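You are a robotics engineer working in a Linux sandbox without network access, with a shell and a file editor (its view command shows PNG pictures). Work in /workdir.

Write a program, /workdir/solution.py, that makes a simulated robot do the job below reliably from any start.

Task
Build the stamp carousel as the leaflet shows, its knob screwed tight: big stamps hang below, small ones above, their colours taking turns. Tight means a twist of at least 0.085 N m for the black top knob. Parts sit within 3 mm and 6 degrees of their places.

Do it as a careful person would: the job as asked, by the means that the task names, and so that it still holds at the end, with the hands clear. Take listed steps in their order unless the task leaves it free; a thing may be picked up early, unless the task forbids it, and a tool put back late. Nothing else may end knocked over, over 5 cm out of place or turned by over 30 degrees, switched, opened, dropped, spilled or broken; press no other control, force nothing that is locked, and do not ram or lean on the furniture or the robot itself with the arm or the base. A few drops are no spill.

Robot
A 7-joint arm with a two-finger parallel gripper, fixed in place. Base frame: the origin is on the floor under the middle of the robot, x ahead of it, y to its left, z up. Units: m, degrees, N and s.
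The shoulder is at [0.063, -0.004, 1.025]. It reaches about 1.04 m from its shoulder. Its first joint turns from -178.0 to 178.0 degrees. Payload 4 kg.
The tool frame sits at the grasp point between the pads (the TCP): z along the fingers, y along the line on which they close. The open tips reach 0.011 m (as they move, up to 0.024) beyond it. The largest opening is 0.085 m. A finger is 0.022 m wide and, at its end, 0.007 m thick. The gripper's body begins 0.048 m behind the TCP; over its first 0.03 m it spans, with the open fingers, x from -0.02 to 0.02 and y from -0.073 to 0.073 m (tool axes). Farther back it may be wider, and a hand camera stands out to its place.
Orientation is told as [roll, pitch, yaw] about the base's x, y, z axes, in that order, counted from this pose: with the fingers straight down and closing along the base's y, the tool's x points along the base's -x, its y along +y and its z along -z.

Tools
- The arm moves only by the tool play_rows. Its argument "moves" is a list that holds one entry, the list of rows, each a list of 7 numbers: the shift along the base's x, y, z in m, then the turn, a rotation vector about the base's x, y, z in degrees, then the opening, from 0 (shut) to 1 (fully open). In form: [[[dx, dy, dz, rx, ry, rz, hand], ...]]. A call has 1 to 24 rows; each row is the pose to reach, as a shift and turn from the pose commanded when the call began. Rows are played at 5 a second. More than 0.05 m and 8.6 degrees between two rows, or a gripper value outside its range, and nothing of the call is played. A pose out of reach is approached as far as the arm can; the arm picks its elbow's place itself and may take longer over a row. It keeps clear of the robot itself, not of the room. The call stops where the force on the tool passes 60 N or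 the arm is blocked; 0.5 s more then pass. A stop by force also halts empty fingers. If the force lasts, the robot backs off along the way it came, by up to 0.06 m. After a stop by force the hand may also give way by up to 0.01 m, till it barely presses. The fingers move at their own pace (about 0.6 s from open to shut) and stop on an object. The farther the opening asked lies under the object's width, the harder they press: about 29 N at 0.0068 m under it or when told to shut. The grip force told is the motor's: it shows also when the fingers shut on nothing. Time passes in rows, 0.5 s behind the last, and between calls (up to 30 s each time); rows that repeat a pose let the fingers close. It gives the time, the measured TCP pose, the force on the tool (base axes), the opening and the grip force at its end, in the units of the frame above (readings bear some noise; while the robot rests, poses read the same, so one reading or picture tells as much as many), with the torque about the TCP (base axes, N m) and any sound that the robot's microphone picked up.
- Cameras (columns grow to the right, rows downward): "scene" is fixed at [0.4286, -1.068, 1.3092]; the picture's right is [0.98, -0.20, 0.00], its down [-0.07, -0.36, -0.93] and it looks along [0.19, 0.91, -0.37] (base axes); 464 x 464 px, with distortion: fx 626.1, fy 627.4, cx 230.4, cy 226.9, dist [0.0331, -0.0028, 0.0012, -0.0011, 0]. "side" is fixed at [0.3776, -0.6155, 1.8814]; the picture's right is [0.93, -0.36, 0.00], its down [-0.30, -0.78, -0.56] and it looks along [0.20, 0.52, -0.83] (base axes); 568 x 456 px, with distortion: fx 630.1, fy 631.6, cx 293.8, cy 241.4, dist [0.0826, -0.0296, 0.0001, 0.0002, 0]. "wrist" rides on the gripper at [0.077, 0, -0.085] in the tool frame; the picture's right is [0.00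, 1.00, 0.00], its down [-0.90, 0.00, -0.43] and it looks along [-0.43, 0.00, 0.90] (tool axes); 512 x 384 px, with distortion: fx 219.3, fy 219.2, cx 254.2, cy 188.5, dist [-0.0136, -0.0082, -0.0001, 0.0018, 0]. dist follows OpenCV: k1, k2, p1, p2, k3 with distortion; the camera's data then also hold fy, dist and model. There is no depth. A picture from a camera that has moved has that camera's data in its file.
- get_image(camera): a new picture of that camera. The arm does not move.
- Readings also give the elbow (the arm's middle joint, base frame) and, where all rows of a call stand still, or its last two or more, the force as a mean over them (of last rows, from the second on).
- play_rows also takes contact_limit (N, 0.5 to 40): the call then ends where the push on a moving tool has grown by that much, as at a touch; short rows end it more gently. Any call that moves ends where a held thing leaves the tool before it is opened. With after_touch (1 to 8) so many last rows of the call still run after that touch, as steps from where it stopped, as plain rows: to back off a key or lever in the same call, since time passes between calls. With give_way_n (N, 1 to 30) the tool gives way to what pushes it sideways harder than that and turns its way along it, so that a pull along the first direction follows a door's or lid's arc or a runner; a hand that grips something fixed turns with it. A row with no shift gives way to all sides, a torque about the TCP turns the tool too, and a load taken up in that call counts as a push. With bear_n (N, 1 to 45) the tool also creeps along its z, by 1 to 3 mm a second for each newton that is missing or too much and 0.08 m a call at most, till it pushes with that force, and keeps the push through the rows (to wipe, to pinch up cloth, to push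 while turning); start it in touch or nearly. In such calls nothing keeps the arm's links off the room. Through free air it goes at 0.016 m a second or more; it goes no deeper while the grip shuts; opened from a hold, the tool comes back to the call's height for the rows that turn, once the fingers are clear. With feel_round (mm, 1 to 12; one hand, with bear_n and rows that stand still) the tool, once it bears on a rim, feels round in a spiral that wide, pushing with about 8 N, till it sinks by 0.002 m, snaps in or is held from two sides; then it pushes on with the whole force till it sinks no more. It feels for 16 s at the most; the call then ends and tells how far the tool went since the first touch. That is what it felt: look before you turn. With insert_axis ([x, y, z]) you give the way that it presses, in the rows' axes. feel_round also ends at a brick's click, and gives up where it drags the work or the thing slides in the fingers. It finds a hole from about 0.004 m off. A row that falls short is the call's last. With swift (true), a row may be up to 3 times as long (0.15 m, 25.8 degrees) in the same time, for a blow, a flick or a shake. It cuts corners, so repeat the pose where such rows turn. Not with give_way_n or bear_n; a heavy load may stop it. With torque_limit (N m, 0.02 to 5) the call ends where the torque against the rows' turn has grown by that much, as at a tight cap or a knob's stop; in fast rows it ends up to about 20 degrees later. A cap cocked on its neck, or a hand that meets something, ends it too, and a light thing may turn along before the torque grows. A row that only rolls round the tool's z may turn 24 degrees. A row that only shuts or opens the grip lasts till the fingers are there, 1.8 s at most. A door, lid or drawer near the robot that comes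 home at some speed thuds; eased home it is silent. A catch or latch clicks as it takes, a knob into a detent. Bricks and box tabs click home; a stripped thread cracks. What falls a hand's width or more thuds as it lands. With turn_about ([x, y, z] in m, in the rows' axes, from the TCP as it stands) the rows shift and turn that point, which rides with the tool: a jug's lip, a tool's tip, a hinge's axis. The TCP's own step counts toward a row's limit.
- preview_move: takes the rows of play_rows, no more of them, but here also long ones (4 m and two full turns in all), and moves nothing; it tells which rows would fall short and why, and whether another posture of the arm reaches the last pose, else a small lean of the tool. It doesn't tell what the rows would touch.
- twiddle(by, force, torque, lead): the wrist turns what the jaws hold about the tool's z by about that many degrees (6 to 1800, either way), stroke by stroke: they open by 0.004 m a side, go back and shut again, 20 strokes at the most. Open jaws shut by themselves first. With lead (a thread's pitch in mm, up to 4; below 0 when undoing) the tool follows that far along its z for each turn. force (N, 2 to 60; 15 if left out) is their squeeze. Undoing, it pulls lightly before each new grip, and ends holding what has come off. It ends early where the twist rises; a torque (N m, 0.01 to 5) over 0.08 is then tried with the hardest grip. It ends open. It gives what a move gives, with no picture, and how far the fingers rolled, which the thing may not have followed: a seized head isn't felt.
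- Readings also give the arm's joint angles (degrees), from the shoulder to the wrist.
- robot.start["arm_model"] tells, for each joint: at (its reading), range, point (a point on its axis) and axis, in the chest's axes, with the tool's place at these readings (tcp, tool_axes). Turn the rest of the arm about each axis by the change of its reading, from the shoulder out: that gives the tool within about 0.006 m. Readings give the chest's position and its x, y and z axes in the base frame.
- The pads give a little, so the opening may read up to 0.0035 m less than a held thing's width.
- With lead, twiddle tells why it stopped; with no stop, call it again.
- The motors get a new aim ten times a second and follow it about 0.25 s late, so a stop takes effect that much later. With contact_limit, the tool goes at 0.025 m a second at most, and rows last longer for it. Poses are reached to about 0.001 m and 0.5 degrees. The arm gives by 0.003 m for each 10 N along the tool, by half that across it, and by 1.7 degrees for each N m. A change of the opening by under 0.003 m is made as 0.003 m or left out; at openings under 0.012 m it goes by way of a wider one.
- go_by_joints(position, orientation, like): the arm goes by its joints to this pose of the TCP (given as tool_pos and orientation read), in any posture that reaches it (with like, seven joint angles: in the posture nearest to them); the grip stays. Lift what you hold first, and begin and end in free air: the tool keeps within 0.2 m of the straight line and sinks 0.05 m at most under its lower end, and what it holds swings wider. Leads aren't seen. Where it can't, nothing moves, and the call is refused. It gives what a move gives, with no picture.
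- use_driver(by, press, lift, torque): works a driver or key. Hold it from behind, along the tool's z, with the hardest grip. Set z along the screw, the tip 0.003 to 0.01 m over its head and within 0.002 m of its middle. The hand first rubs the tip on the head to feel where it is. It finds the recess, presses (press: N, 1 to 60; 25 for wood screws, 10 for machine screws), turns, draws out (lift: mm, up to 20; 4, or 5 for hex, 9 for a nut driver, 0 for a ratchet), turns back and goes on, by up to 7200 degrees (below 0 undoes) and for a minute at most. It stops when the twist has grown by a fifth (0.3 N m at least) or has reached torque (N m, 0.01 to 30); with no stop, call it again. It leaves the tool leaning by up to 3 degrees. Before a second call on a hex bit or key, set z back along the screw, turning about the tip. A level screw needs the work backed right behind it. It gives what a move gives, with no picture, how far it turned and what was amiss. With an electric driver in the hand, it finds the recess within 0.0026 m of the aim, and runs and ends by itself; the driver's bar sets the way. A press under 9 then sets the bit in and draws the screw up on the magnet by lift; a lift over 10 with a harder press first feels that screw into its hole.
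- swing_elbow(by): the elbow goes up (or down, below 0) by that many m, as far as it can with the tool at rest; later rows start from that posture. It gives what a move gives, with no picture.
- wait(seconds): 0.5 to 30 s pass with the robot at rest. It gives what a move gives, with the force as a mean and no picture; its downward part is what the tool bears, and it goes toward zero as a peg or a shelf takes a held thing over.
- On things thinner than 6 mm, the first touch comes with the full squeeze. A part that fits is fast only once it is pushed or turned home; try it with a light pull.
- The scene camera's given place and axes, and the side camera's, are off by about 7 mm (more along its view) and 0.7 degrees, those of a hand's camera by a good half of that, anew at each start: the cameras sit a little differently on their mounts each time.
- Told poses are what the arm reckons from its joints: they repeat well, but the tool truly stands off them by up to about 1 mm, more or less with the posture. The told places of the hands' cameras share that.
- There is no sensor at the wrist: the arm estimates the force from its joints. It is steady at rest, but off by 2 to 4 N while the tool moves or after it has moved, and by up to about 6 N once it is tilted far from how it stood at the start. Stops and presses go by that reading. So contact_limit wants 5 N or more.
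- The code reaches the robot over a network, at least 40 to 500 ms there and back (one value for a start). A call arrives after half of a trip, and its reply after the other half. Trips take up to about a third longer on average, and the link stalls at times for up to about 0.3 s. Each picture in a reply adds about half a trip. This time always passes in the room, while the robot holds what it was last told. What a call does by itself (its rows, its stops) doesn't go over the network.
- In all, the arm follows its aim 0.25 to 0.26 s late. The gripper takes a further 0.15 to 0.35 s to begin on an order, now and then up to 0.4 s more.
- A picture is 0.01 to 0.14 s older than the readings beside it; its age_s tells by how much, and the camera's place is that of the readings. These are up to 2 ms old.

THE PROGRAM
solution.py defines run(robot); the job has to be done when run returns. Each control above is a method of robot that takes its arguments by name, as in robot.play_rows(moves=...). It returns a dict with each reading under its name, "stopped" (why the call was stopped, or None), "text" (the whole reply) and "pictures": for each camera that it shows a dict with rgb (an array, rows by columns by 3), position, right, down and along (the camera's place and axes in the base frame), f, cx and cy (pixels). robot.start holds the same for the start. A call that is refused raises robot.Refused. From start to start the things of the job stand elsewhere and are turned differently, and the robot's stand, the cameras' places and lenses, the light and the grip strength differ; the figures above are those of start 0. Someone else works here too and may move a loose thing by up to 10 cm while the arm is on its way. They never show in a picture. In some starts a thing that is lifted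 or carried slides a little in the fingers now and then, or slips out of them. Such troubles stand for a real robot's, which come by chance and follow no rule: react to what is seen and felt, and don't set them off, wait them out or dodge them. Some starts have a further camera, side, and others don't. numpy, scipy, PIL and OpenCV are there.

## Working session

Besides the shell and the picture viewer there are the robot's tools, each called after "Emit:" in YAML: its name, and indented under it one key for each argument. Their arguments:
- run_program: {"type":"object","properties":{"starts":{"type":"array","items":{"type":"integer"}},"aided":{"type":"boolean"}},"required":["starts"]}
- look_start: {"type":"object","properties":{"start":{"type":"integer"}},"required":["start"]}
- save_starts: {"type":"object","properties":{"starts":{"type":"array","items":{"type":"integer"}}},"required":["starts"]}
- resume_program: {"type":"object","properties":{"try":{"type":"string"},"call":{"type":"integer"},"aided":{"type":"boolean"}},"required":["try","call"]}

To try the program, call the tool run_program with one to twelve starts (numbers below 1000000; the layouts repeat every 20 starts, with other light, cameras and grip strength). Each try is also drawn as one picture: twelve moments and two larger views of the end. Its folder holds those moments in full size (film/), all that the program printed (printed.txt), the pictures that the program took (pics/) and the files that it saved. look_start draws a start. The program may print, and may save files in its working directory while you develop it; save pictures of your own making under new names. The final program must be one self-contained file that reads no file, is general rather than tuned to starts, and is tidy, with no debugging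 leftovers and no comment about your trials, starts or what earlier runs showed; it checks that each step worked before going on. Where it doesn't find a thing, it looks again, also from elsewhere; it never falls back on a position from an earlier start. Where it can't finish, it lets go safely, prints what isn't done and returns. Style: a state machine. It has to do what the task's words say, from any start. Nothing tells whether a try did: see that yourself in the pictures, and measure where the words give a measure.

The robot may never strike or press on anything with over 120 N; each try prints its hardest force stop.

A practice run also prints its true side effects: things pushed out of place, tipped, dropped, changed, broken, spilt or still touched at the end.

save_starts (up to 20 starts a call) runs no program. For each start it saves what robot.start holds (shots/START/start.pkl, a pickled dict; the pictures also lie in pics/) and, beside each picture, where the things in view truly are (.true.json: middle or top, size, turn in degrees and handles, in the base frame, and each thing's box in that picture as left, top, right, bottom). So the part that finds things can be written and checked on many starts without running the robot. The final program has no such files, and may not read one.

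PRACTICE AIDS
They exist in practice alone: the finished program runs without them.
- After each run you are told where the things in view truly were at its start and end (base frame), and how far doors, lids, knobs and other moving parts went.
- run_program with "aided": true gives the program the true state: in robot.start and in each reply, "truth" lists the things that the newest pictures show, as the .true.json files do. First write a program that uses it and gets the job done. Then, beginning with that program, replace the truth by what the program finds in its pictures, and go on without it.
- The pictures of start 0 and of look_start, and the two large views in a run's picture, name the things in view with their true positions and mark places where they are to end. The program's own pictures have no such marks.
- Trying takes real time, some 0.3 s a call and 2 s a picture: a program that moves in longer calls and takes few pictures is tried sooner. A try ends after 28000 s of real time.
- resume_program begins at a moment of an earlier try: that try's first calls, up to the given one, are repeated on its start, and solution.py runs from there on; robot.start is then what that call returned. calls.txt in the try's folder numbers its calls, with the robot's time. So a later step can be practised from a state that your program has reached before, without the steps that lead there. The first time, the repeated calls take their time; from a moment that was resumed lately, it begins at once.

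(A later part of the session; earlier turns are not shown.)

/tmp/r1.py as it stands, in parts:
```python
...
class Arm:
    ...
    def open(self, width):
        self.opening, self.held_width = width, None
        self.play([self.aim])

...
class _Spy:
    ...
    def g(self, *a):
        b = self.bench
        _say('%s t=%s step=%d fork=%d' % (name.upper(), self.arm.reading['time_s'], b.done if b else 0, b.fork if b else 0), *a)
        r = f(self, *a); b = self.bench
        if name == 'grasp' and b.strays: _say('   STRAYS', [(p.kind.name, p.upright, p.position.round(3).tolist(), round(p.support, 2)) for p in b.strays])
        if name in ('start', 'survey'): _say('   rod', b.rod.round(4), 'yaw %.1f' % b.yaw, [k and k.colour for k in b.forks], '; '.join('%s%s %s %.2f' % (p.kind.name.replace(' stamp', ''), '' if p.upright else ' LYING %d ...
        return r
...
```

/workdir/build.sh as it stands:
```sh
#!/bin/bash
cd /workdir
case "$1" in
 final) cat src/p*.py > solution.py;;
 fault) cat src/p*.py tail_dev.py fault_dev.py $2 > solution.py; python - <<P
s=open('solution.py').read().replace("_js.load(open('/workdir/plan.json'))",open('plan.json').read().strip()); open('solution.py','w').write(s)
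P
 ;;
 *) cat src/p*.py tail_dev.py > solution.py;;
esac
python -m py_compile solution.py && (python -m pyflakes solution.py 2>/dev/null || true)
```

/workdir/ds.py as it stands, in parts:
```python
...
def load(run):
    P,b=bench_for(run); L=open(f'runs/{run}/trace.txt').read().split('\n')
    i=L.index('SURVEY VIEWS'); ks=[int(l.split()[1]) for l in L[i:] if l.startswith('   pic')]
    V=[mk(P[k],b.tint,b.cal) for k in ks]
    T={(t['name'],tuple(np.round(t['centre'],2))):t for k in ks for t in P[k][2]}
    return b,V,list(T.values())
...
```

```bash
cd /workdir && cat plan.json && cat fault_dev.py tail_dev.py sum.sh && ./build.sh fault
```

```text
{"p":{"0":0.5,"1":0.5,"2":0.35,"3":0.25,"4":0.5,"5":0.5,"6":0.35,"7":0.25,"8":0.5},"rows":[0,12],"max":2}

# ---- fault injection (development only): the fingers open for a moment, some rows after the lift began
import random as _rnd, json as _js
_PLAN = _js.load(open('/workdir/plan.json'))
class _Faulty:
    def __init__(s, robot):
        s._real = robot; s.start = robot.start; s.Refused = robot.Refused; s.left = None; s.spy = None
    def __getattr__(s, name): return getattr(s._real, name)
    def play_rows(s, **kw):
        rows = [list(r) for r in kw['moves'][0]]
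        if s.left is None or len(kw) > 1 or rows[-1][6] > 0:
            s.left = None
            return s._real.play_rows(**kw)
        if s.left >= len(rows):
            s.left -= len(rows); return s._real.play_rows(**kw)
        k, s.left = s.left, None
        rows = rows[:k + 3]
        for r in rows[k:]: r[6] = s.spy.width / FULL_OPENING + 0.08
        s._real.play_rows(moves=[rows]); s.spy.n += 1; _CALLS.append(('x', {}, ''))
        r = s._real.play_rows(moves=[[[0, 0, 0, 0, 0, 0, 0]] * 2])
        r['stopped'] = 'INJECTED the held thing left the tool; the commanded pose is now the measured one'
        return r
def _faulty_builder(robot):
    f = _Faulty(robot); spy = _Spy(f); f.spy = spy
    spy.rng = _rnd.Random(int(robot.start['pictures']['wrist']['rgb'].sum()) + _PLAN.get('seed', 0)); spy.width = 0.02
    b = Builder(spy); b.faulty = f; b.had = Counter()
    return b
def _arm_fault(name):
    f = getattr(Builder, name)
    def g(self):
        k = self.held.kind; step = self.bench.done; rng = self.robot.rng
        p = _PLAN['p'].get(str(step), 0)
        if self.had[step] < _PLAN.get('max', 1) and self.setbacks == 0 and rng.random() < p:
            self.had[step] += 1; self.robot.width = self.arm.width
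            self.faulty.left = rng.randrange(*_PLAN['rows'])
            _say('   FAULT', self.faulty.left, k.name)
        return f(self)
    setattr(Builder, name, g)
for _n in ('thread', 'hang', 'mount'): _arm_fault(_n)
def run(robot):
    try: _faulty_builder(robot).run()
    except Exception:
        _say(_tb.format_exc()); raise
    finally:
        open('trace.txt', 'w').write('\n'.join(_TR) + '\n'); _pk.dump(_CALLS, open('calls.pkl', 'wb'))


# ---- development only
import pickle as _pk, traceback as _tb
_TR, _CALLS = [], []
def _say(*a): _TR.append(' '.join(str(x) for x in a))
class _Spy:
    def __init__(s, robot):
        s._r = robot; s.start = robot.start; s.Refused = robot.Refused; s.n = 0; s.npic = 0
        _CALLS.append(('start', {}, s._strip(robot.start))); s.hook = None
    def _strip(s, r):
        r = dict(r); r['pictures'] = {c: {k: v for k, v in p.items() if k != 'rgb'} for c, p in (r.get('pictures') or {}).items()}
        return r
    def __getattr__(s, name):
        f = getattr(s._r, name)
        def call(**kw):
            s.n += 1
            try: r = f(**kw)
            except s.Refused as e:
                _CALLS.append((name, kw, str(e))); _say('   REFUSED', s.n, name, e); raise
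            _CALLS.append((name, kw, s._strip(r)))
            if name == 'get_image': s.npic += 1; _say('   pic', s.npic, 'call', s.n)
            elif r.get('stopped') or name != 'play_rows' or len(kw) > 1 or 'sound' in r['text'] or 'hear' in r['text']:
                _say('   call', s.n, name, {k: v for k, v in kw.items() if k not in ('moves', 'like', 'orientation', 'position')}, r['tool_pos'], 'F', r['force'], 'w', r['grip_width'], (r.get('stopped') or '')[:60], {k: v for k, v in r.items() if 'sound' in k or 'hear' in k or 'roll' in k or 'went' in k})
            return r
        return call
_fit = fit
def fit(part, views, freedom, reach=6):
    import sys
    out = _fit(part, views, freedom, reach); who = sys._getframe(1).f_code.co_name
    if who == '<genexpr>': who = sys._getframe(2).f_code.co_name
    if who not in ('search', 'find_foot', '<listcomp>', 'flat_or_propped'):
        _say('     fit', who, part.kind.name, 'at', out.position.round(4), 'd', ((out.point(part.kind.grip_height) - part.point(part.kind.grip_height)) * 1000).round(1), 'lean', np.degrees(out.axis[:2]).round(1), ('yaw %.1f' % out.yaw) if part.kind.rim else '', 'sup %.2f/%d' % (out.support, out.in_view))
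    return out
def _wrap(name):
    f = getattr(Builder, name)
    def g(self, *a):
        b = self.bench
        _say('%s t=%s step=%d fork=%d' % (name.upper(), self.arm.reading['time_s'], b.done if b else 0, b.fork if b else 0), *a)
        r = f(self, *a); b = self.bench
        if name == 'grasp' and b.strays: _say('   STRAYS', [(p.kind.name, p.upright, p.position.round(3).tolist(), round(p.support, 2)) for p in b.strays])
        if name in ('start', 'survey'): _say('   rod', b.rod.round(4), 'yaw %.1f' % b.yaw, [k and k.colour for k in b.forks], '; '.join('%s%s %s %.2f' % (p.kind.name.replace(' stamp', ''), '' if p.upright else ' LYING %d' % bearing(p.axis), (p.position * 1000).round().astype(int).tolist(), p.support) for p in b.loose))
        return r
    setattr(Builder, name, g)
for _s in State:
    if _s is not State.DONE: _wrap(_s.name.lower())
_wrap('after')
_take = Builder.take
def _tk(self, part, grasp, *a):
    if grasp.hold.use is not Use.PLACE or grasp.hold.cost:
        _say('TAKE', part.kind.name, (part.position * 1000).round().astype(int).tolist(), 'dir %d' % bearing(part.axis) if part.lies else 'up' if part.upright else 'head', grasp.hold.use.name, 'h %.0f w %.0f hd %d tilt %d' % (grasp.hold.height * 1000, grasp.hold.width * 1000, grasp.hold.heading, grasp.hold.tilt), 'side' if apart(grasp.aim, grasp.entry) > .01 else '')
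    return _take(self, part, grasp, *a)
Builder.take = _tk
_settle = Arm.settle
def _st(self, aim):
    n = self.robot.n; _settle(self, aim); _say('     settle', aim.round(4).tolist(), 'err', ((self.pose[:3, 3] - aim[:3]) * 1000).round(1), 'F', self.reading['force'])
Arm.settle = _st
def run(robot):
    try: Builder(_Spy(robot)).run()
    except Exception:
        _say(_tb.format_exc()); raise
    finally:
        open('trace.txt', 'w').write('\n'.join(_TR) + '\n'); _pk.dump(_CALLS, open('calls.pkl', 'wb'))
#!/bin/bash
# sum.sh run : states in short, setbacks in full
grep -E "^[A-Z]|FAULT|INJECTED|left the tool|^   rod" runs/$1/trace.txt | python3 -c "
import sys,re
last=None;n=0
for l in sys.stdin:
    l=l.rstrip(); w=l.split()
    if w[0] in('CHOOSE','RECOVER','GRASP','CHECK','PARK','HANG','THREAD','START','MOUNT','SCREW','TIGHTEN','SURVEY','PUT_DOWN'): continue
    if w[0]=='rod':
        odd=[p.strip() for p in l.split('] ',2)[-1].split(';') if 'LYING' in p or (p.split() and p.split()[-1][0].isdigit() and float(p.split()[-1])<.8)]
        l='      odd: '+'; '.join(odd) if odd else ''
    elif w[0]=='call': l='   lost at '+re.search(r'\[.*?\]',l)[0]+' call '+w[1]
    l=l.replace('np.False_','LYING').replace('np.True_','up').replace('np.float64','').replace('State.','').replace(' fork=0','')
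    key=re.sub(r't=\S+','',l)
    if l and key!=last: print(l[:${W:-200}])
    last=key if l else last
"
```

Emit:
run_program:
  starts: [1,2,3,4,5,6,7,9]
  aided: true

```text
start 1: the program ran to its end; ended at 2110 s after 1005 calls; force stops 0; side effects: none; picture: runs/037_start1/film.png
truly, at the start (base frame, m): carousel foot middle [0.716, 0.049, 0.841], turned -88.0 degrees; steel sleeve middle [0.564, 0.106, 0.772], turned -88.0 degrees; white washer middle [0.617, 0.108, 0.754], turned -88.0 degrees; big stamp wheel middle [0.727, 0.224, 0.756], turned -88.0 degrees; big red stamp middle [0.615, 0.174, 0.773], turned -88.0 degrees; big blue stamp middle [0.557, 0.172, 0.773], turned -88.0 degrees; big red stamp middle [0.613, 0.236, 0.773], turned -88.0 degrees; big blue stamp middle [0.555, 0.234, 0.773], turned -88.0 degrees; big red stamp middle [0.553, 0.296, 0.773], turned -88.0 degrees; big blue stamp middle [0.611, 0.298, 0.773], turned -88.0 degrees; steel sleeve middle [0.567, -0.018, 0.772], turned -88.0 degrees; white washer middle [0.62, -0.016, 0.754], turned -88.0 degrees; small stamp wheel middle [0.745, -0.115, 0.756], turned -88.0 degrees; small green stamp middle [0.622, -0.082, 0.768], turned -88.0 degrees; small yellow stamp middle [0.564, -0.084, 0.768], turned -88.0 degrees; small green stamp middle [0.624, -0.144, 0.768], turned -88.0 degrees
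truly, at the end (base frame, m): carousel foot middle [0.716, 0.049, 0.841], turned -88.0 degrees; steel sleeve middle [0.715, 0.049, 0.871], turned -53.0 degrees; white washer middle [0.716, 0.048, 0.817], turned 76.0 degrees; big stamp wheel middle [0.716, 0.049, 0.831], turned -92.0 degrees; big red stamp middle [0.667, 0.078, 0.81], turned -150.0 degrees; big blue stamp middle [0.717, 0.106, 0.81], turned 149.0 degrees; big red stamp middle [0.766, 0.076, 0.81], turned 89.0 degrees; big blue stamp middle [0.765, 0.019, 0.81], turned 30.0 degrees; big red stamp middle [0.715, -0.009, 0.81], turned -30.0 degrees; big blue stamp middle [0.665, 0.02, 0.81], turned -90.0 degrees; steel sleeve middle [0.716, 0.049, 0.788], turned -57.0 degrees; white washer middle [0.553, 0.172, 0.745], turned 86.0 degrees; small stamp wheel middle [0.745, -0.115, 0.756], turned -88.0 degrees; small green stamp middle [0.622, -0.082, 0.768], turned -88.0 degrees; small yellow stamp middle [0.564, -0.084, 0.768], turned -88.0 degrees; small green stamp middle [0.624, -0.144, 0.768], turned -88.0 degrees
: the fingers did not get hold of the washer
Setback in GRASP: the fingers did not get hold of the washer
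Setback in GRASP: the fingers did not get hold of the washer
Setback in GRASP: the fingers did not get hold of the washer
Setback in GRASP: the fingers did not get hold of the washer
Setback in GRASP: the fingers did not get hold of the washer
Setback in THREAD: the part slipped out of the fingers
Setback in GRASP: the fingers did not get hold of the big red stamp
Setback in GRASP: the fingers did not get hold of the big red stamp
Setback in GRASP: the fingers did not get hold of the big red stamp
Setback in GRASP: the fingers did not get hold of the big blue stamp
Setback in GRASP: the fingers did not get hold of the big blue stamp
Setback in GRASP: the fingers did not get hold of the big blue stamp
Setback in GRASP: the fingers did not get hold of the big blue stamp
Setback in GRASP: the fingers did not get hold of the big blue stamp
Setback in GRASP: the fingers did not get hold of the big red stamp
Setback in GRASP: the fingers did not get hold of the big blue stamp
Setback in GRASP: the fingers did not get hold of the big blue stamp
Setback in GRASP: the fingers did not get hold of the big blue stamp
Setback in GRASP: the fingers did not get hold of the big blue stamp
Setback in GRASP: the fingers did not get hold of the big blue stamp
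Setback in GRASP: the fingers did not get hold of the big blue stamp
Setback in GRASP: the fingers did not get hold of the big blue stamp
Setback in GRASP: the fingers did not get hold of the big blue stamp
Setback in GRASP: the fingers did not get hold of the washer
Setback in GRASP: the fingers did not get hold of the washer
Setback in GRASP: the fingers did not get hold of the washer
Setback in GRASP: the fingers did not get hold of the washer
Setback in GRASP: the fingers did not get hold of the washer
Setback in GRASP: the fingers did not get hold of the washer
Setback in GRASP: the fingers did not get hold of the washer
Setback in GRASP: the fingers did not get hold of the washer
Setback in GRASP: the fingers did not get hold of the washer
Setback in GRASP: the fingers did not get hold of the washer
Setback in GRASP: the fingers did not get hold of the washer
Setback in GRASP: the fingers did not get hold of the washer
Setback in GRASP: the fingers did not get hold of the washer
Setback in GRASP: the fingers did not get hold of the washer
Not done: the upper washer, the small wheel, the small stamps, the knob

start 2: the program ran to its end; ended at 2005 s after 845 calls; force stops 0; side effects: none; picture: runs/037_start2/film.png
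truly, at the start (base frame, m): carousel foot middle [0.714, 0.036, 0.841], turned -89.0 degrees; steel sleeve middle [0.564, 0.096, 0.772], turned -89.0 degrees; white washer middle [0.617, 0.097, 0.754], turned -89.0 degrees; big stamp wheel middle [0.729, 0.211, 0.756], turned -89.0 degrees; big red stamp middle [0.616, 0.163, 0.773], turned -89.0 degrees; big blue stamp middle [0.558, 0.162, 0.773], turned -89.0 degrees; big red stamp middle [0.615, 0.225, 0.773], turned -89.0 degrees; big blue stamp middle [0.557, 0.224, 0.773], turned -89.0 degrees; big red stamp middle [0.556, 0.286, 0.773], turned -89.0 degrees; big blue stamp middle [0.614, 0.287, 0.773], turned -89.0 degrees; steel sleeve middle [0.565, -0.028, 0.772], turned -89.0 degrees; white washer middle [0.618, -0.027, 0.754], turned -89.0 degrees; small stamp wheel middle [0.741, -0.128, 0.756], turned -89.0 degrees; small green stamp middle [0.619, -0.093, 0.768], turned -89.0 degrees; small yellow stamp middle [0.561, -0.094, 0.768], turned -89.0 degrees; small green stamp middle [0.62, -0.155, 0.768], turned -89.0 degrees
truly, at the end (base frame, m): carousel foot middle [0.713, 0.039, 0.841], turned -88.0 degrees; steel sleeve middle [0.714, 0.039, 0.871], turned -50.0 degrees; white washer middle [0.713, 0.039, 0.9], turned -8.0 degrees; big stamp wheel middle [0.713, 0.039, 0.831], turned -89.0 degrees; big red stamp middle [0.664, 0.066, 0.81], turned -147.0 degrees; big blue stamp middle [0.665, 0.008, 0.81], turned -176.0 degrees; big red stamp middle [0.762, 0.068, 0.81], turned 93.0 degrees; big blue stamp middle [0.711, 0.096, 0.81], turned 153.0 degrees; big red stamp middle [0.716, -0.019, 0.81], turned -27.0 degrees; big blue stamp middle [0.764, 0.011, 0.81], turned 34.0 degrees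; steel sleeve middle [0.713, 0.039, 0.788], turned -56.0 degrees; white washer middle [0.714, 0.039, 0.817], turned -41.0 degrees; small stamp wheel middle [0.713, 0.039, 0.914], turned -89.0 degrees; small green stamp middle [0.679, 0.058, 0.896], turned -149.0 degrees; small yellow stamp middle [0.712, 0.079, 0.896], turned 151.0 degrees; small green stamp middle [0.747, 0.06, 0.896], turned 91.0 degrees
Setback in THREAD: the part slipped out of the fingers
Setback in GRASP: the fingers did not get hold of the sleeve
Setback in PUT_DOWN: there is no room to put the sleeve down
Setback in THREAD: the part slipped out of the fingers
Setback in GRASP: the fingers did not get hold of the washer
Setback in THREAD: the part slipped out of the fingers
Setback in HANG: the part slipped out of the fingers
Setback in HANG: the part slipped out of the fingers
Setback in GRASP: the big blue stamp is not where it was
Setback in GRASP: the fingers did not get hold of the washer
Setback in GRASP: the part slipped out of the fingers
Setback in GRASP: the part slipped out of the fingers
Setback in GRASP: the part slipped out of the fingers
Setback in THREAD: the part slipped out of the fingers
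The carousel is built, and its knob is tight.

start 3: the program ran to its end; ended at 1150 s after 656 calls; force stops 0; side effects: none; picture: runs/037_start3/film.png
truly, at the start (base frame, m): carousel foot middle [0.723, 0.013, 0.841], turned -88.0 degrees; steel sleeve middle [0.571, 0.069, 0.772], turned -88.0 degrees; white washer middle [0.624, 0.072, 0.754], turned -88.0 degrees; big stamp wheel middle [0.733, 0.189, 0.756], turned -88.0 degrees; big red stamp middle [0.621, 0.137, 0.773], turned -88.0 degrees; big blue stamp middle [0.563, 0.135, 0.773], turned -88.0 degrees; big red stamp middle [0.619, 0.199, 0.773], turned -88.0 degrees; big blue stamp middle [0.561, 0.197, 0.773], turned -88.0 degrees; big red stamp middle [0.558, 0.259, 0.773], turned -88.0 degrees; big blue stamp middle [0.616, 0.261, 0.773], turned -88.0 degrees; steel sleeve middle [0.576, -0.054, 0.772], turned -88.0 degrees; white washer middle [0.629, -0.052, 0.754], turned -88.0 degrees; small stamp wheel middle [0.754, -0.151, 0.756], turned -88.0 degrees; small green stamp middle [0.631, -0.118, 0.768], turned -88.0 degrees; small yellow stamp middle [0.573, -0.121, 0.768], turned -88.0 degrees; small green stamp middle [0.634, -0.18, 0.768], turned -88.0 degrees
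truly, at the end (base frame, m): carousel foot middle [0.724, 0.013, 0.841], turned -87.0 degrees; steel sleeve middle [0.724, 0.013, 0.871], turned -97.0 degrees; white washer middle [0.724, 0.013, 0.9], turned 134.0 degrees; big stamp wheel middle [0.725, 0.013, 0.831], turned -88.0 degrees; big red stamp middle [0.727, -0.044, 0.81], turned -159.0 degrees; big blue stamp middle [0.722, 0.072, 0.81], turned 153.0 degrees; big red stamp middle [0.673, 0.041, 0.81], turned -147.0 degrees; big blue stamp middle [0.776, -0.013, 0.81], turned 33.0 degrees; big red stamp middle [0.773, 0.044, 0.81], turned 93.0 degrees; big blue stamp middle [0.676, -0.018, 0.81], turned -87.0 degrees; steel sleeve middle [0.725, 0.013, 0.788], turned -101.0 degrees; white washer middle [0.725, 0.013, 0.817], turned -124.0 degrees; small stamp wheel middle [0.724, 0.013, 0.914], turned 151.0 degrees; small green stamp middle [0.759, 0.035, 0.896], turned 90.0 degrees; small yellow stamp middle [0.76, -0.006, 0.895], turned 30.0 degrees; small green stamp middle [0.725, -0.028, 0.895], turned -30.0 degrees
Setback in THREAD: the part slipped out of the fingers
Setback in HANG: the part slipped out of the fingers
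Setback in THREAD: the part slipped out of the fingers
Setback in THREAD: the part slipped out of the fingers
Setback in THREAD: the part slipped out of the fingers
Setback in HANG: the part slipped out of the fingers
Setback in GRASP: the small green stamp is not where it was
Setback in PUT_DOWN: a joint has come to its end
Setback in PUT_DOWN: a joint has come to its end
Setback in PUT_DOWN: a joint has come to its end
Setback in PUT_DOWN: a joint has come to its end
Setback in PUT_DOWN: a joint has come to its end
Setback in PUT_DOWN: a joint has come to its end
Not done: the small stamps, the knob

start 4: the program ran to its end; ended at 1154 s after 580 calls; force stops 0; side effects: none; picture: runs/037_start4/film.png
truly, at the start (base frame, m): carousel foot middle [0.719, 0.064, 0.841], turned -90.0 degrees; steel sleeve middle [0.569, 0.125, 0.772], turned -90.0 degrees; white washer middle [0.622, 0.125, 0.754], turned -90.0 degrees; big stamp wheel middle [0.735, 0.239, 0.756], turned -90.0 degrees; big red stamp middle [0.621, 0.191, 0.773], turned -90.0 degrees; big blue stamp middle [0.563, 0.191, 0.773], turned -90.0 degrees; big red stamp middle [0.621, 0.253, 0.773], turned -90.0 degrees; big blue stamp middle [0.563, 0.253, 0.773], turned -90.0 degrees; big red stamp middle [0.563, 0.315, 0.773], turned -90.0 degrees; big blue stamp middle [0.621, 0.315, 0.773], turned -90.0 degrees; steel sleeve middle [0.569, 0.001, 0.772], turned -90.0 degrees; white washer middle [0.622, 0.001, 0.754], turned -90.0 degrees; small stamp wheel middle [0.745, -0.101, 0.756], turned -90.0 degrees; small green stamp middle [0.623, -0.065, 0.768], turned -90.0 degrees; small yellow stamp middle [0.565, -0.065, 0.768], turned -90.0 degrees; small green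 stamp middle [0.623, -0.127, 0.768], turned -90.0 degrees
truly, at the end (base frame, m): carousel foot middle [0.719, 0.064, 0.841], turned -89.0 degrees; steel sleeve middle [0.719, 0.063, 0.788], turned -119.0 degrees; white washer middle [0.719, 0.064, 0.817], turned 29.0 degrees; big stamp wheel middle [0.719, 0.064, 0.831], turned -89.0 degrees; big red stamp middle [0.668, 0.092, 0.81], turned -147.0 degrees; big blue stamp middle [0.718, 0.121, 0.81], turned 153.0 degrees; big red stamp middle [0.768, 0.094, 0.81], turned 94.0 degrees; big blue stamp middle [0.77, 0.037, 0.81], turned 34.0 degrees; big red stamp middle [0.721, 0.006, 0.81], turned -26.0 degrees; big blue stamp middle [0.67, 0.033, 0.81], turned -87.0 degrees; steel sleeve middle [0.719, 0.064, 0.871], turned -86.0 degrees; white washer middle [0.719, 0.063, 0.9], turned -153.0 degrees; small stamp wheel middle [0.719, 0.063, 0.914], turned -91.0 degrees; small green stamp middle [0.684, 0.084, 0.896], turned -149.0 degrees; small yellow stamp middle [0.72, 0.104, 0.896], turned 149.0 degrees; small green stamp middle [0.753, 0.083, 0.896], turned 89.0 degrees
Setback in THREAD: the part slipped out of the fingers
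Setback in THREAD: the part slipped out of the fingers
Setback in HANG: the part slipped out of the fingers
Setback in HANG: the part slipped out of the fingers
Setback in HANG: the part slipped out of the fingers
Setback in HANG: the part slipped out of the fingers
Setback in MOUNT: the part slipped out of the fingers
The carousel is built, and its knob is tight.

start 5: the program ran to its end; ended at 1564 s after 733 calls; force stops 0; side effects: none; picture: runs/037_start5/film.png
truly, at the start (base frame, m): carousel foot middle [0.72, 0.052, 0.841], turned -91.0 degrees; steel sleeve middle [0.571, 0.116, 0.772], turned -91.0 degrees; white washer middle [0.624, 0.116, 0.754], turned -91.0 degrees; big stamp wheel middle [0.739, 0.227, 0.756], turned -91.0 degrees; big red stamp middle [0.625, 0.182, 0.773], turned -91.0 degrees; big blue stamp middle [0.567, 0.183, 0.773], turned -91.0 degrees; big red stamp middle [0.625, 0.244, 0.773], turned -91.0 degrees; big blue stamp middle [0.567, 0.245, 0.773], turned -91.0 degrees; big red stamp middle [0.568, 0.307, 0.773], turned -91.0 degrees; big blue stamp middle [0.626, 0.306, 0.773], turned -91.0 degrees; steel sleeve middle [0.569, -0.007, 0.772], turned -91.0 degrees; white washer middle [0.622, -0.008, 0.754], turned -91.0 degrees; small stamp wheel middle [0.742, -0.113, 0.756], turned -91.0 degrees; small green stamp middle [0.621, -0.074, 0.768], turned -91.0 degrees; small yellow stamp middle [0.563, -0.073, 0.768], turned -91.0 degrees; small green stamp middle [0.62, -0.136, 0.768], turned -91.0 degrees
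truly, at the end (base frame, m): carousel foot middle [0.719, 0.052, 0.841], turned -100.0 degrees; steel sleeve middle [0.72, 0.052, 0.788], turned -130.0 degrees; white washer middle [0.719, 0.052, 0.817], turned -75.0 degrees; big stamp wheel middle [0.719, 0.052, 0.831], turned -101.0 degrees; big red stamp middle [0.709, -0.005, 0.81], turned 53.0 degrees; big blue stamp middle [0.665, 0.032, 0.81], turned -152.0 degrees; big red stamp middle [0.675, 0.09, 0.81], turned -158.0 degrees; big blue stamp middle [0.73, 0.109, 0.81], turned 141.0 degrees; big red stamp middle [0.774, 0.071, 0.81], turned 81.0 degrees; big blue stamp middle [0.763, 0.015, 0.81], turned 22.0 degrees; steel sleeve middle [0.719, 0.053, 0.871], turned 83.0 degrees; white washer middle [0.719, 0.052, 0.9], turned -117.0 degrees; small stamp wheel middle [0.719, 0.052, 0.914], turned -101.0 degrees; small green stamp middle [0.689, 0.077, 0.896], turned -159.0 degrees; small yellow stamp middle [0.726, 0.091, 0.896], turned 141.0 degrees; small green stamp middle [0.756, 0.065, 0.896], turned 80.0 degrees
Setback in THREAD: the part slipped out of the fingers
Setback in THREAD: the part slipped out of the fingers
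Setback in HANG: the part slipped out of the fingers
Setback in HANG: the part slipped out of the fingers
Setback in THREAD: the part slipped out of the fingers
Setback in HANG: the part slipped out of the fingers
Setback in HANG: the part slipped out of the fingers
Setback in MOUNT: the part slipped out of the fingers
The carousel is built, and its knob is tight.

start 6: the program ran to its end; ended at 1195 s after 632 calls; force stops 0; side effects: none; picture: runs/037_start6/film.png
truly, at the start (base frame, m): carousel foot middle [0.717, 0.032, 0.841], turned -88.0 degrees; steel sleeve middle [0.565, 0.09, 0.772], turned -88.0 degrees; white washer middle [0.618, 0.091, 0.754], turned -88.0 degrees; big stamp wheel middle [0.729, 0.208, 0.756], turned -88.0 degrees; big red stamp middle [0.616, 0.157, 0.773], turned -88.0 degrees; big blue stamp middle [0.558, 0.155, 0.773], turned -88.0 degrees; big red stamp middle [0.614, 0.219, 0.773], turned -88.0 degrees; big blue stamp middle [0.556, 0.217, 0.773], turned -88.0 degrees; big red stamp middle [0.554, 0.279, 0.773], turned -88.0 degrees; big blue stamp middle [0.612, 0.281, 0.773], turned -88.0 degrees; steel sleeve middle [0.569, -0.034, 0.772], turned -88.0 degrees; white washer middle [0.622, -0.033, 0.754], turned -88.0 degrees; small stamp wheel middle [0.747, -0.132, 0.756], turned -88.0 degrees; small green stamp middle [0.624, -0.099, 0.768], turned -88.0 degrees; small yellow stamp middle [0.566, -0.101, 0.768], turned -88.0 degrees; small green stamp middle [0.626, -0.161, 0.768], turned -88.0 degrees
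truly, at the end (base frame, m): carousel foot middle [0.717, 0.033, 0.841], turned -90.0 degrees; steel sleeve middle [0.717, 0.033, 0.871], turned -88.0 degrees; white washer middle [0.717, 0.033, 0.9], turned 156.0 degrees; big stamp wheel middle [0.717, 0.033, 0.831], turned -91.0 degrees; big red stamp middle [0.668, 0.063, 0.81], turned -150.0 degrees; big blue stamp middle [0.719, 0.091, 0.81], turned 149.0 degrees; big red stamp middle [0.768, 0.061, 0.81], turned 90.0 degrees; big blue stamp middle [0.767, 0.005, 0.81], turned 26.0 degrees; big red stamp middle [0.717, -0.024, 0.81], turned -29.0 degrees; big blue stamp middle [0.667, 0.005, 0.81], turned -89.0 degrees; steel sleeve middle [0.718, 0.033, 0.788], turned -59.0 degrees; white washer middle [0.718, 0.033, 0.817], turned -165.0 degrees; small stamp wheel middle [0.717, 0.033, 0.914], turned -91.0 degrees; small green stamp middle [0.684, 0.053, 0.896], turned -150.0 degrees; small yellow stamp middle [0.718, 0.073, 0.896], turned 148.0 degrees; small green stamp middle [0.751, 0.053, 0.896], turned 87.0 degrees
Setback in THREAD: the part slipped out of the fingers
Setback in HANG: the part slipped out of the fingers
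Setback in THREAD: the part slipped out of the fingers
Setback in GRASP: the part slipped out of the fingers
Setback in GRASP: the part slipped out of the fingers
Setback in HANG: the part slipped out of the fingers
Setback in HANG: the part slipped out of the fingers
Setback in MOUNT: the part slipped out of the fingers
The carousel is built, and its knob is tight.

start 7: the program ran to its end; ended at 2508 s after 993 calls; force stops 0; side effects: none; picture: runs/037_start7/film.png
truly, at the start (base frame, m): carousel foot middle [0.727, 0.021, 0.841], turned -89.0 degrees; steel sleeve middle [0.575, 0.079, 0.772], turned -89.0 degrees; white washer middle [0.628, 0.08, 0.754], turned -89.0 degrees; big stamp wheel middle [0.74, 0.196, 0.756], turned -89.0 degrees; big red stamp middle [0.627, 0.146, 0.773], turned -89.0 degrees; big blue stamp middle [0.569, 0.145, 0.773], turned -89.0 degrees; big red stamp middle [0.625, 0.208, 0.773], turned -89.0 degrees; big blue stamp middle [0.567, 0.207, 0.773], turned -89.0 degrees; big red stamp middle [0.566, 0.269, 0.773], turned -89.0 degrees; big blue stamp middle [0.624, 0.27, 0.773], turned -89.0 degrees; steel sleeve middle [0.579, -0.045, 0.772], turned -89.0 degrees; white washer middle [0.632, -0.043, 0.754], turned -89.0 degrees; small stamp wheel middle [0.756, -0.143, 0.756], turned -89.0 degrees; small green stamp middle [0.633, -0.109, 0.768], turned -89.0 degrees; small yellow stamp middle [0.575, -0.111, 0.768], turned -89.0 degrees; small green stamp middle [0.635, -0.171, 0.768], turned -89.0 degrees
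truly, at the end (base frame, m): carousel foot middle [0.727, 0.021, 0.841], turned -89.0 degrees; steel sleeve middle [0.727, 0.021, 0.788], turned -120.0 degrees; white washer middle [0.728, 0.021, 0.817], turned 35.0 degrees; big stamp wheel middle [0.727, 0.021, 0.831], turned -92.0 degrees; big red stamp middle [0.678, 0.051, 0.81], turned -150.0 degrees; big blue stamp middle [0.729, 0.078, 0.81], turned 149.0 degrees; big red stamp middle [0.777, 0.048, 0.81], turned 90.0 degrees; big blue stamp middle [0.777, -0.009, 0.81], turned 30.0 degrees; big red stamp middle [0.725, -0.037, 0.81], turned -30.0 degrees; big blue stamp middle [0.676, -0.008, 0.81], turned -90.0 degrees; steel sleeve middle [0.727, 0.021, 0.871], turned 162.0 degrees; white washer middle [0.68, -0.002, 0.754], turned 129.0 degrees; small stamp wheel middle [0.756, -0.143, 0.756], turned -89.0 degrees; small green stamp middle [0.655, -0.15, 0.753], turned -156.0 degrees; small yellow stamp middle [0.575, -0.111, 0.768], turned -89.0 degrees; small green stamp middle [0.635, -0.171, 0.768], turned -89.0 degrees
Setback in THREAD: the part slipped out of the fingers
Setback in THREAD: the part slipped out of the fingers
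Setback in HANG: the part slipped out of the fingers
Setback in GRASP: the sleeve is not where it was
Setback in CHOOSE: no sleeve is to be seen within reach
Setback in CHOOSE: no sleeve is to be seen within reach
Setback in THREAD: the part slipped out of the fingers
Setback in CHOOSE: no washer is to be seen within reach
Setback in CHOOSE: no washer is to be seen within reach
Setback in CHOOSE: no washer is to be seen within reach
Setback in CHOOSE: no washer is to be seen within reach
Setback in CHOOSE: no washer is to be seen within reach
Setback in CHOOSE: no washer is to be seen within reach
Setback in CHOOSE: no washer is to be seen within reach
Setback in CHOOSE: no washer is to be seen within reach
Setback in CHOOSE: no washer is to be seen within reach
Setback in CHOOSE: no washer is to be seen within reach
Setback in CHOOSE: no washer is to be seen within reach
Setback in CHOOSE: no washer is to be seen within reach
Setback in CHOOSE: no washer is to be seen within reach
Setback in CHOOSE: no washer is to be seen within reach
Not done: the upper washer, the small wheel, the small stamps, the knob

start 9: the program ran to its end; ended at 1024 s after 491 calls; force stops 0; side effects: none; picture: runs/037_start9/film.png
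truly, at the start (base frame, m): carousel foot middle [0.725, 0.057, 0.841], turned -87.0 degrees; steel sleeve middle [0.572, 0.111, 0.772], turned -87.0 degrees; white washer middle [0.625, 0.114, 0.754], turned -87.0 degrees; big stamp wheel middle [0.732, 0.233, 0.756], turned -87.0 degrees; big red stamp middle [0.621, 0.18, 0.773], turned -87.0 degrees; big blue stamp middle [0.563, 0.177, 0.773], turned -87.0 degrees; big red stamp middle [0.618, 0.242, 0.773], turned -87.0 degrees; big blue stamp middle [0.56, 0.239, 0.773], turned -87.0 degrees; big red stamp middle [0.557, 0.301, 0.773], turned -87.0 degrees; big blue stamp middle [0.615, 0.304, 0.773], turned -87.0 degrees; steel sleeve middle [0.578, -0.013, 0.772], turned -87.0 degrees; white washer middle [0.631, -0.01, 0.754], turned -87.0 degrees; small stamp wheel middle [0.758, -0.106, 0.756], turned -87.0 degrees; small green stamp middle [0.635, -0.076, 0.768], turned -87.0 degrees; small yellow stamp middle [0.577, -0.079, 0.768], turned -87.0 degrees; small green stamp middle [0.638, -0.138, 0.768], turned -87.0 degrees
truly, at the end (base frame, m): carousel foot middle [0.725, 0.057, 0.841], turned -87.0 degrees; steel sleeve middle [0.725, 0.057, 0.788], turned -148.0 degrees; white washer middle [0.725, 0.056, 0.817], turned 74.0 degrees; big stamp wheel middle [0.725, 0.057, 0.831], turned -87.0 degrees; big red stamp middle [0.673, 0.084, 0.81], turned -147.0 degrees; big blue stamp middle [0.721, 0.114, 0.81], turned 152.0 degrees; big red stamp middle [0.773, 0.089, 0.81], turned 94.0 degrees; big blue stamp middle [0.776, 0.031, 0.81], turned 35.0 degrees; big red stamp middle [0.728, -0.001, 0.81], turned -25.0 degrees; big blue stamp middle [0.676, 0.024, 0.81], turned -86.0 degrees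; steel sleeve middle [0.724, 0.057, 0.871], turned -86.0 degrees; white washer middle [0.725, 0.056, 0.9], turned -159.0 degrees; small stamp wheel middle [0.725, 0.056, 0.914], turned -87.0 degrees; small green stamp middle [0.689, 0.074, 0.896], turned -149.0 degrees; small yellow stamp middle [0.722, 0.096, 0.896], turned 150.0 degrees; small green stamp middle [0.759, 0.078, 0.896], turned 91.0 degrees
Setback in THREAD: the part slipped out of the fingers
Setback in THREAD: the part slipped out of the fingers
Setback in HANG: the part slipped out of the fingers
The carousel is built, and its knob is tight.
```

```bash
cd /workdir; python - <<'E'
import pickle,numpy as np
C=pickle.load(open('runs/037_start1/calls.pkl','rb'))
n=0
for i,(name,kw,r) in enumerate(C):
    if name!='play_rows' or not isinstance(r,dict): continue
    rows=kw['moves'][0]; p=C[i-1]
    if len(rows)==2 and len(kw)==1 and max(abs(np.array(rows)[:,:6]).ravel())<2e-3 and isinstance(p[2],dict) and rows[0][6]*.085<p[2]['grip_width']-.002:
        print(i,'t',r['time_s'],'ask %.1f'%(rows[0][6]*85),'w0 %.1f'%(p[2]['grip_width']*1000),'w %.1f'%(r['grip_width']*1000),'F',r['finger_force'],r['force'],r['tool_pos'])
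        n+=1
        if n>45: break
E
```

```text
22 t 52.3 ask 10.3 w0 28.1 w 13.6 F 19.7 [-0.8, -1.7, 0.2] [0.5557, 0.1011, 0.797]
23 t 53.5 ask 0.0 w0 13.6 w 13.6 F 20.3 [-0.7, -1.5, 0.3] [0.5556, 0.1012, 0.797]
76 t 210.4 ask 10.3 w0 28.3 w 13.6 F 5.1 [3.8, -2.4, 0.3] [0.5593, -0.0129, 0.7975]
77 t 212.0 ask 0.0 w0 13.6 w 13.6 F 19.9 [3.4, -2.2, -0.4] [0.5593, -0.0129, 0.7975]
99 t 264.6 ask 18.4 w0 36.8 w 21.6 F 5.6 [4.0, -0.8, -1.7] [0.6154, -0.0072, 0.7686]
100 t 266.1 ask 0.0 w0 21.6 w 21.6 F 18.2 [3.9, -0.9, -2.1] [0.6153, -0.0072, 0.7686]
119 t 305.7 ask 18.4 w0 36.3 w 20.7 F 4.3 [-3.0, 0.5, -0.7] [0.614, 0.0983, 0.7685]
138 t 348.7 ask 18.4 w0 36.3 w 20.7 F 3.9 [-1.6, 0.4, -0.2] [0.6138, 0.0986, 0.7687]
157 t 388.6 ask 18.4 w0 36.8 w 20.7 F 3.4 [-1.6, -0.4, 1.0] [0.6134, 0.0989, 0.7684]
176 t 431.9 ask 18.4 w0 36.3 w 20.7 F 4.6 [-1.7, -0.5, 0.1] [0.6135, 0.0986, 0.7684]
195 t 475.1 ask 18.4 w0 36.8 w 20.7 F 4.0 [-2.6, 0.6, 0.5] [0.6133, 0.0984, 0.768]
214 t 517.9 ask 18.4 w0 36.8 w 20.7 F 4.2 [-3.2, -1.2, 1.1] [0.6133, 0.0981, 0.7682]
233 t 561.5 ask 18.4 w0 36.8 w 20.7 F 5.0 [-2.6, -0.5, 0.0] [0.6135, 0.0987, 0.7687]
234 t 563.3 ask 0.0 w0 20.7 w 20.7 F 19.3 [-2.6, -0.5, 0.0] [0.6135, 0.0987, 0.7687]
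253 t 606.9 ask 16.1 w0 35.2 w 19.1 F 5.6 [1.6, -0.1, 1.3] [0.719, 0.2239, 0.7761]
254 t 608.5 ask 0.0 w0 19.1 w 19.1 F 17.2 [1.7, 0.1, 1.3] [0.719, 0.2239, 0.7761]
275 t 645.1 ask 16.1 w0 33.6 w 19.1 F 19.8 [3.1, -2.3, -1.1] [0.7202, 0.2233, 0.7764]
276 t 646.3 ask 0.0 w0 19.1 w 19.1 F 20.0 [3.6, -2.6, -0.7] [0.7202, 0.2231, 0.7764]
297 t 688.1 ask 17.5 w0 35.7 w 20.5 F 4.4 [1.9, -1.5, -0.8] [0.6109, 0.1742, 0.8123]
314 t 718.4 ask 17.5 w0 35.7 w 20.5 F 3.9 [2.2, -0.7, -1.4] [0.611, 0.1735, 0.8117]
331 t 752.7 ask 17.5 w0 35.7 w 20.5 F 4.6 [1.7, -1.4, -0.8] [0.6109, 0.1732, 0.8116]
348 t 787.2 ask 17.5 w0 35.2 w 20.5 F 5.4 [2.7, -0.7, -0.1] [0.6106, 0.1735, 0.8111]
349 t 788.9 ask 0.0 w0 20.5 w 20.5 F 19.1 [2.7, -0.7, 0.1] [0.6106, 0.1735, 0.8112]
368 t 821.0 ask 17.5 w0 35.2 w 20.5 F 4.6 [1.8, 0.0, 0.7] [0.5531, 0.1723, 0.8113]
385 t 855.3 ask 17.5 w0 35.7 w 20.5 F 4.9 [2.5, -2.5, 0.7] [0.5541, 0.1723, 0.8116]
402 t 885.0 ask 17.5 w0 35.7 w 20.5 F 4.2 [2.3, -1.0, 0.1] [0.5534, 0.172, 0.8111]
419 t 914.4 ask 17.5 w0 35.2 w 20.5 F 4.9 [1.0, -0.4, 0.4] [0.5538, 0.1724, 0.8114]
436 t 948.4 ask 17.5 w0 35.2 w 20.5 F 4.8 [2.1, -0.4, 0.5] [0.5542, 0.1726, 0.8117]
453 t 982.9 ask 17.5 w0 36.1 w 20.5 F 6.1 [2.4, -1.2, 0.0] [0.5537, 0.1731, 0.811]
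454 t 984.5 ask 0.0 w0 20.5 w 20.5 F 18.7 [2.5, -1.2, 0.0] [0.5537, 0.1731, 0.8109]
473 t 1019.8 ask 17.5 w0 35.2 w 20.5 F 4.9 [1.7, -1.9, -0.1] [0.6086, 0.2362, 0.8119]
490 t 1055.5 ask 17.5 w0 36.3 w 20.5 F 5.3 [3.6, -2.9, 1.3] [0.6091, 0.236, 0.8117]
491 t 1057.0 ask 0.0 w0 20.5 w 20.5 F 18.8 [3.5, -2.9, 1.2] [0.6091, 0.236, 0.8117]
510 t 1092.8 ask 17.5 w0 35.2 w 20.5 F 4.7 [2.6, -2.9, 0.2] [0.5516, 0.2342, 0.8116]
527 t 1126.8 ask 17.5 w0 35.7 w 20.5 F 4.0 [2.5, -2.5, 0.7] [0.5509, 0.234, 0.8116]
544 t 1161.3 ask 17.5 w0 35.7 w 20.5 F 4.2 [1.8, -2.0, 0.2] [0.5514, 0.2336, 0.8111]
561 t 1194.2 ask 17.5 w0 35.7 w 20.5 F 4.6 [0.8, -2.5, -0.3] [0.5515, 0.2341, 0.8109]
578 t 1224.3 ask 17.5 w0 35.7 w 20.5 F 4.8 [1.7, -3.3, -0.1] [0.5517, 0.2346, 0.8117]
595 t 1258.7 ask 17.5 w0 35.7 w 20.5 F 4.6 [0.8, -2.5, -0.3] [0.5522, 0.2349, 0.8118]
612 t 1291.9 ask 17.5 w0 35.2 w 20.5 F 5.0 [1.7, -0.4, 0.3] [0.5509, 0.2339, 0.8117]
613 t 1293.5 ask 0.0 w0 20.5 w 20.5 F 19.2 [1.7, -0.4, 0.4] [0.5509, 0.2339, 0.8117]
632 t 1325.2 ask 17.5 w0 35.2 w 20.5 F 5.4 [2.5, -1.0, 0.9] [0.5497, 0.2961, 0.8117]
633 t 1327.0 ask 0.0 w0 20.5 w 20.5 F 18.7 [2.4, -1.1, 0.9] [0.5497, 0.2961, 0.8117]
652 t 1363.6 ask 17.5 w0 35.7 w 20.5 F 4.6 [1.4, -2.0, 0.0] [0.6077, 0.2974, 0.8117]
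669 t 1397.8 ask 17.5 w0 35.7 w 20.5 F 4.6 [2.9, -0.9, 1.3] [0.6068, 0.298, 0.8118]
686 t 1431.9 ask 17.5 w0 35.7 w 20.5 F 5.3 [2.5, -2.0, 0.3] [0.6069, 0.2982, 0.8113]
```

```bash
cd /workdir && python - <<'E'
import pickle,numpy as np,glob
for f in sorted(glob.glob('runs/03[2-7]*/calls.pkl')):
    C=pickle.load(open(f,'rb')); got=[];full=[];miss=[]
    for i,(name,kw,r) in enumerate(C):
        if name!='play_rows' or not isinstance(r,dict): continue
        rows=kw['moves'][0]; p=C[i-1]
        if len(rows)==2 and len(kw)==1 and max(abs(np.array(rows)[:,:6]).ravel())<2e-3 and isinstance(p[2],dict) and rows[0][6]*.085<p[2]['grip_width']-.002:
            ask=rows[0][6]*85; w=r['grip_width']*1000
            if ask==0: full.append(r['finger_force'])
            elif w-ask>1.2: got.append((r['finger_force'],w-ask))
            else: miss.append((round(ask,1),round(w,1),r['finger_force']))
    if got: print(f.split('/')[1],'first F %.1f..%.1f dw %.1f..%.1f'%(min(g[0] for g in got),max(g[0] for g in got),min(g[1] for g in got),max(g[1] for g in got)),'full %.0f..%.0f'%(min(full),max(full)),'miss',miss[:5])
E
python - <<'E'
import pickle,numpy as np,glob
out=[]
for f in sorted(glob.glob('/workdir/runs/02[03]*/calls.pkl')):
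    C=pickle.load(open(f,'rb')); F=[c[2]['finger_force'] for c in C if isinstance(c[2],dict) and 'finger_force' in c[2] and c[2]['finger_force']>8]
    out.append((f.split('start')[1].split('/')[0],round(float(np.median(F)))))
print(out)
E
```

```text
032_start3 first F 16.8..18.9 dw 3.0..3.7 full 36..38 miss []
033_start7 first F 16.7..18.4 dw 2.4..2.8 full 36..37 miss []
034_start1 first F 19.2..19.2 dw 3.5..3.5 full 20..20 miss []
035_start6 first F 16.9..18.7 dw 2.9..3.4 full 36..37 miss []
036_start0 first F 16.7..19.4 dw 2.5..3.7 full 17..30 miss []
036_start33 first F 15.5..18.2 dw 2.4..3.7 full 18..28 miss []
036_start38 first F 16.6..19.4 dw 2.3..3.6 full 17..30 miss []
036_start46 first F 15.3..18.4 dw 2.4..3.3 full 16..27 miss []
036_start47 first F 17.1..19.5 dw 2.4..3.7 full 17..23 miss []
036_start8 first F 16.6..20.2 dw 2.5..3.7 full 18..30 miss []
037_start1 first F 2.8..19.9 dw 2.1..3.7 full 17..20 miss [(18.4, 18.4, 0.2)]
037_start2 first F 15.9..18.7 dw 2.3..5.7 full 16..29 miss [(49.3, 49.2, 1.0), (18.4, 17.9, 0.2), (18.4, 18.9, 0.8)]
037_start3 first F 16.7..22.0 dw 2.9..5.9 full 36..38 miss []
037_start4 first F 17.8..20.2 dw 2.6..3.6 full 20..34 miss []
037_start5 first F 17.6..31.6 dw 2.5..6.7 full 38..40 miss []
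037_start6 first F 16.8..18.8 dw 2.4..3.7 full 35..37 miss []
037_start7 first F 16.7..36.7 dw 2.4..7.0 full 36..38 miss []
[('33', 27), ('34', 28), ('35', 28), ('36', 22), ('37', 41), ('38', 29), ('39', 34), ('40', 35), ('41', 21), ('42', 45), ('43', 44), ('44', 28), ('33', 27), ('45', 44), ('46', 27), ('47', 23)]Traceback (most recent call last):
  File "<stdin>", line 7, in <module>
KeyError: 'grip_width'
```

```bash
cd /workdir && W=170 ./sum.sh 037_start3 | tail -22; grep -n "AFTER" runs/037_start3/trace.txt | tail -7 | cut -c1-120; tail -32 runs/037_start3/trace.txt | cut -c1-220
```

```text
TAKE small green stamp [602, -16, 754] dir 164 SHIFT h 24 w 48 hd 74 tilt 15
AFTER t=957.3 step=7 fork=2 the small green stamp is not where it was GRASP
      odd: small green LYING 152 [584, 133, 754] 0.83
TAKE small green stamp [584, 132, 754] dir 152 TURN_UP h 42 w 17 hd -27 tilt 55
AFTER t=990.9 step=7 fork=2 a joint has come to its end PUT_DOWN
UNWIND t=990.9 step=7 fork=2
TAKE small green stamp [575, 117, 754] dir 146 TURN_UP h 42 w 17 hd -33 tilt 55
AFTER t=1019.8 step=7 fork=2 a joint has come to its end PUT_DOWN
UNWIND t=1019.8 step=7 fork=2
TAKE small green stamp [579, 124, 754] dir 150 TURN_UP h 42 w 17 hd -29 tilt 55
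AFTER t=1048.1 step=7 fork=2 a joint has come to its end PUT_DOWN
UNWIND t=1048.1 step=7 fork=2
TAKE small green stamp [578, 125, 754] dir 151 TURN_UP h 42 w 17 hd -28 tilt 55
AFTER t=1076.9 step=7 fork=2 a joint has come to its end PUT_DOWN
UNWIND t=1076.9 step=7 fork=2
TAKE small green stamp [579, 123, 754] dir 149 TURN_UP h 42 w 17 hd -30 tilt 55
AFTER t=1105.7 step=7 fork=2 a joint has come to its end PUT_DOWN
UNWIND t=1105.7 step=7 fork=2
TAKE small green stamp [579, 123, 754] dir 150 TURN_UP h 42 w 17 hd -29 tilt 55
AFTER t=1134.3 step=7 fork=2 a joint has come to its end PUT_DOWN
UNWIND t=1134.3 step=7 fork=2
GIVE_UP t=1146.7 step=7 fork=2
561:AFTER t=957.3 step=7 fork=2 the small green stamp is not where it was State.GRASP
598:AFTER t=990.9 step=7 fork=2 a joint has come to its end State.PUT_DOWN
612:AFTER t=1019.8 step=7 fork=2 a joint has come to its end State.PUT_DOWN
626:AFTER t=1048.1 step=7 fork=2 a joint has come to its end State.PUT_DOWN
640:AFTER t=1076.9 step=7 fork=2 a joint has come to its end State.PUT_DOWN
654:AFTER t=1105.7 step=7 fork=2 a joint has come to its end State.PUT_DOWN
668:AFTER t=1134.3 step=7 fork=2 a joint has come to its end State.PUT_DOWN
     settle [0.5328, 0.1502, 0.7999, -30.0, 55.0] err [ 0.   0.6 -0.1] F [0.5, 0.0, 0.1]
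CHOOSE t=1089.5 step=7 fork=2
GRASP t=1089.5 step=7 fork=2
   pic 110 call 622
     fit grasp small green stamp at [0.5786 0.1233 0.7541] d [-0. -0.  0.] lean [-49.4  29. ]  sup 0.95/44
TAKE small green stamp [579, 123, 754] dir 149 TURN_UP h 42 w 17 hd -30 tilt 55 
   call 624 play_rows {'contact_limit': 7} [0.5335, 0.1505, 0.769] F [2.0, -0.9, 0.8] w 0.0313  {}
     settle [0.5326, 0.1504, 0.7684, -30.4766, 55.0] err [ 0.4 -0.2  0.3] F [2.2, -0.7, 0.8]
PUT_DOWN t=1100.4 step=7 fork=2
AFTER t=1105.7 step=7 fork=2 a joint has come to its end State.PUT_DOWN
UNWIND t=1105.7 step=7 fork=2
     settle [0.5517, 0.1436, 0.8819, -19.0479, -7.6804] err [-0.5  0.4  0. ] F [0.5, -0.4, 0.0]
PUT_DOWN t=1108.5 step=7 fork=2
   call 634 play_rows {'contact_limit': 5} [0.533, 0.1508, 0.769] F [0.4, 0.2, 0.6] w 0.0165 stopped in row 15: the force on the tool changed by as much  {}
     settle [0.5329, 0.1501, 0.8001, -30.0, 55.0] err [-0.5 -0.  -0.5] F [0.5, 1.0, 0.3]
CHOOSE t=1118.3 step=7 fork=2
GRASP t=1118.3 step=7 fork=2
   pic 111 call 639
     fit grasp small green stamp at [0.5786 0.1235 0.7541] d [-0.2 -0.2  0. ] lean [-49.6  28.6]  sup 0.95/44
TAKE small green stamp [579, 123, 754] dir 150 TURN_UP h 42 w 17 hd -29 tilt 55 
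   call 641 play_rows {'contact_limit': 7} [0.5326, 0.151, 0.7686] F [1.3, -0.5, -0.5] w 0.0313  {}
     settle [0.5323, 0.1501, 0.7684, -29.9506, 55.0] err [-0.2  0.4  0.1] F [1.2, -0.6, -0.3]
PUT_DOWN t=1129.1 step=7 fork=2
AFTER t=1134.3 step=7 fork=2 a joint has come to its end State.PUT_DOWN
UNWIND t=1134.3 step=7 fork=2
     settle [0.5502, 0.1439, 0.8825, -21.3933, -3.4133] err [-0.4  0.2 -0.4] F [1.4, -0.1, 0.5]
PUT_DOWN t=1136.9 step=7 fork=2
   call 651 play_rows {'contact_limit': 5} [0.5324, 0.151, 0.769] F [0.6, 0.3, 1.3] w 0.0165 stopped in row 14: the force on the tool changed by as much  {}
     settle [0.5324, 0.1504, 0.7999, -30.0, 55.0] err [-0.8  0.3  0.1] F [2.3, 0.9, 0.7]
GIVE_UP t=1146.7 step=7 fork=2
     settle [0.5324, 0.1504, 0.8399, -30.0, 55.0] err [-0.3 -0.  -0. ] F [1.4, 0.1, -0.8]
     settle [0.5324, 0.1504, 0.8399, -30.0, 55.0] err [-0.3 -0.1 -0.3] F [1.5, 0.3, -0.9]
```

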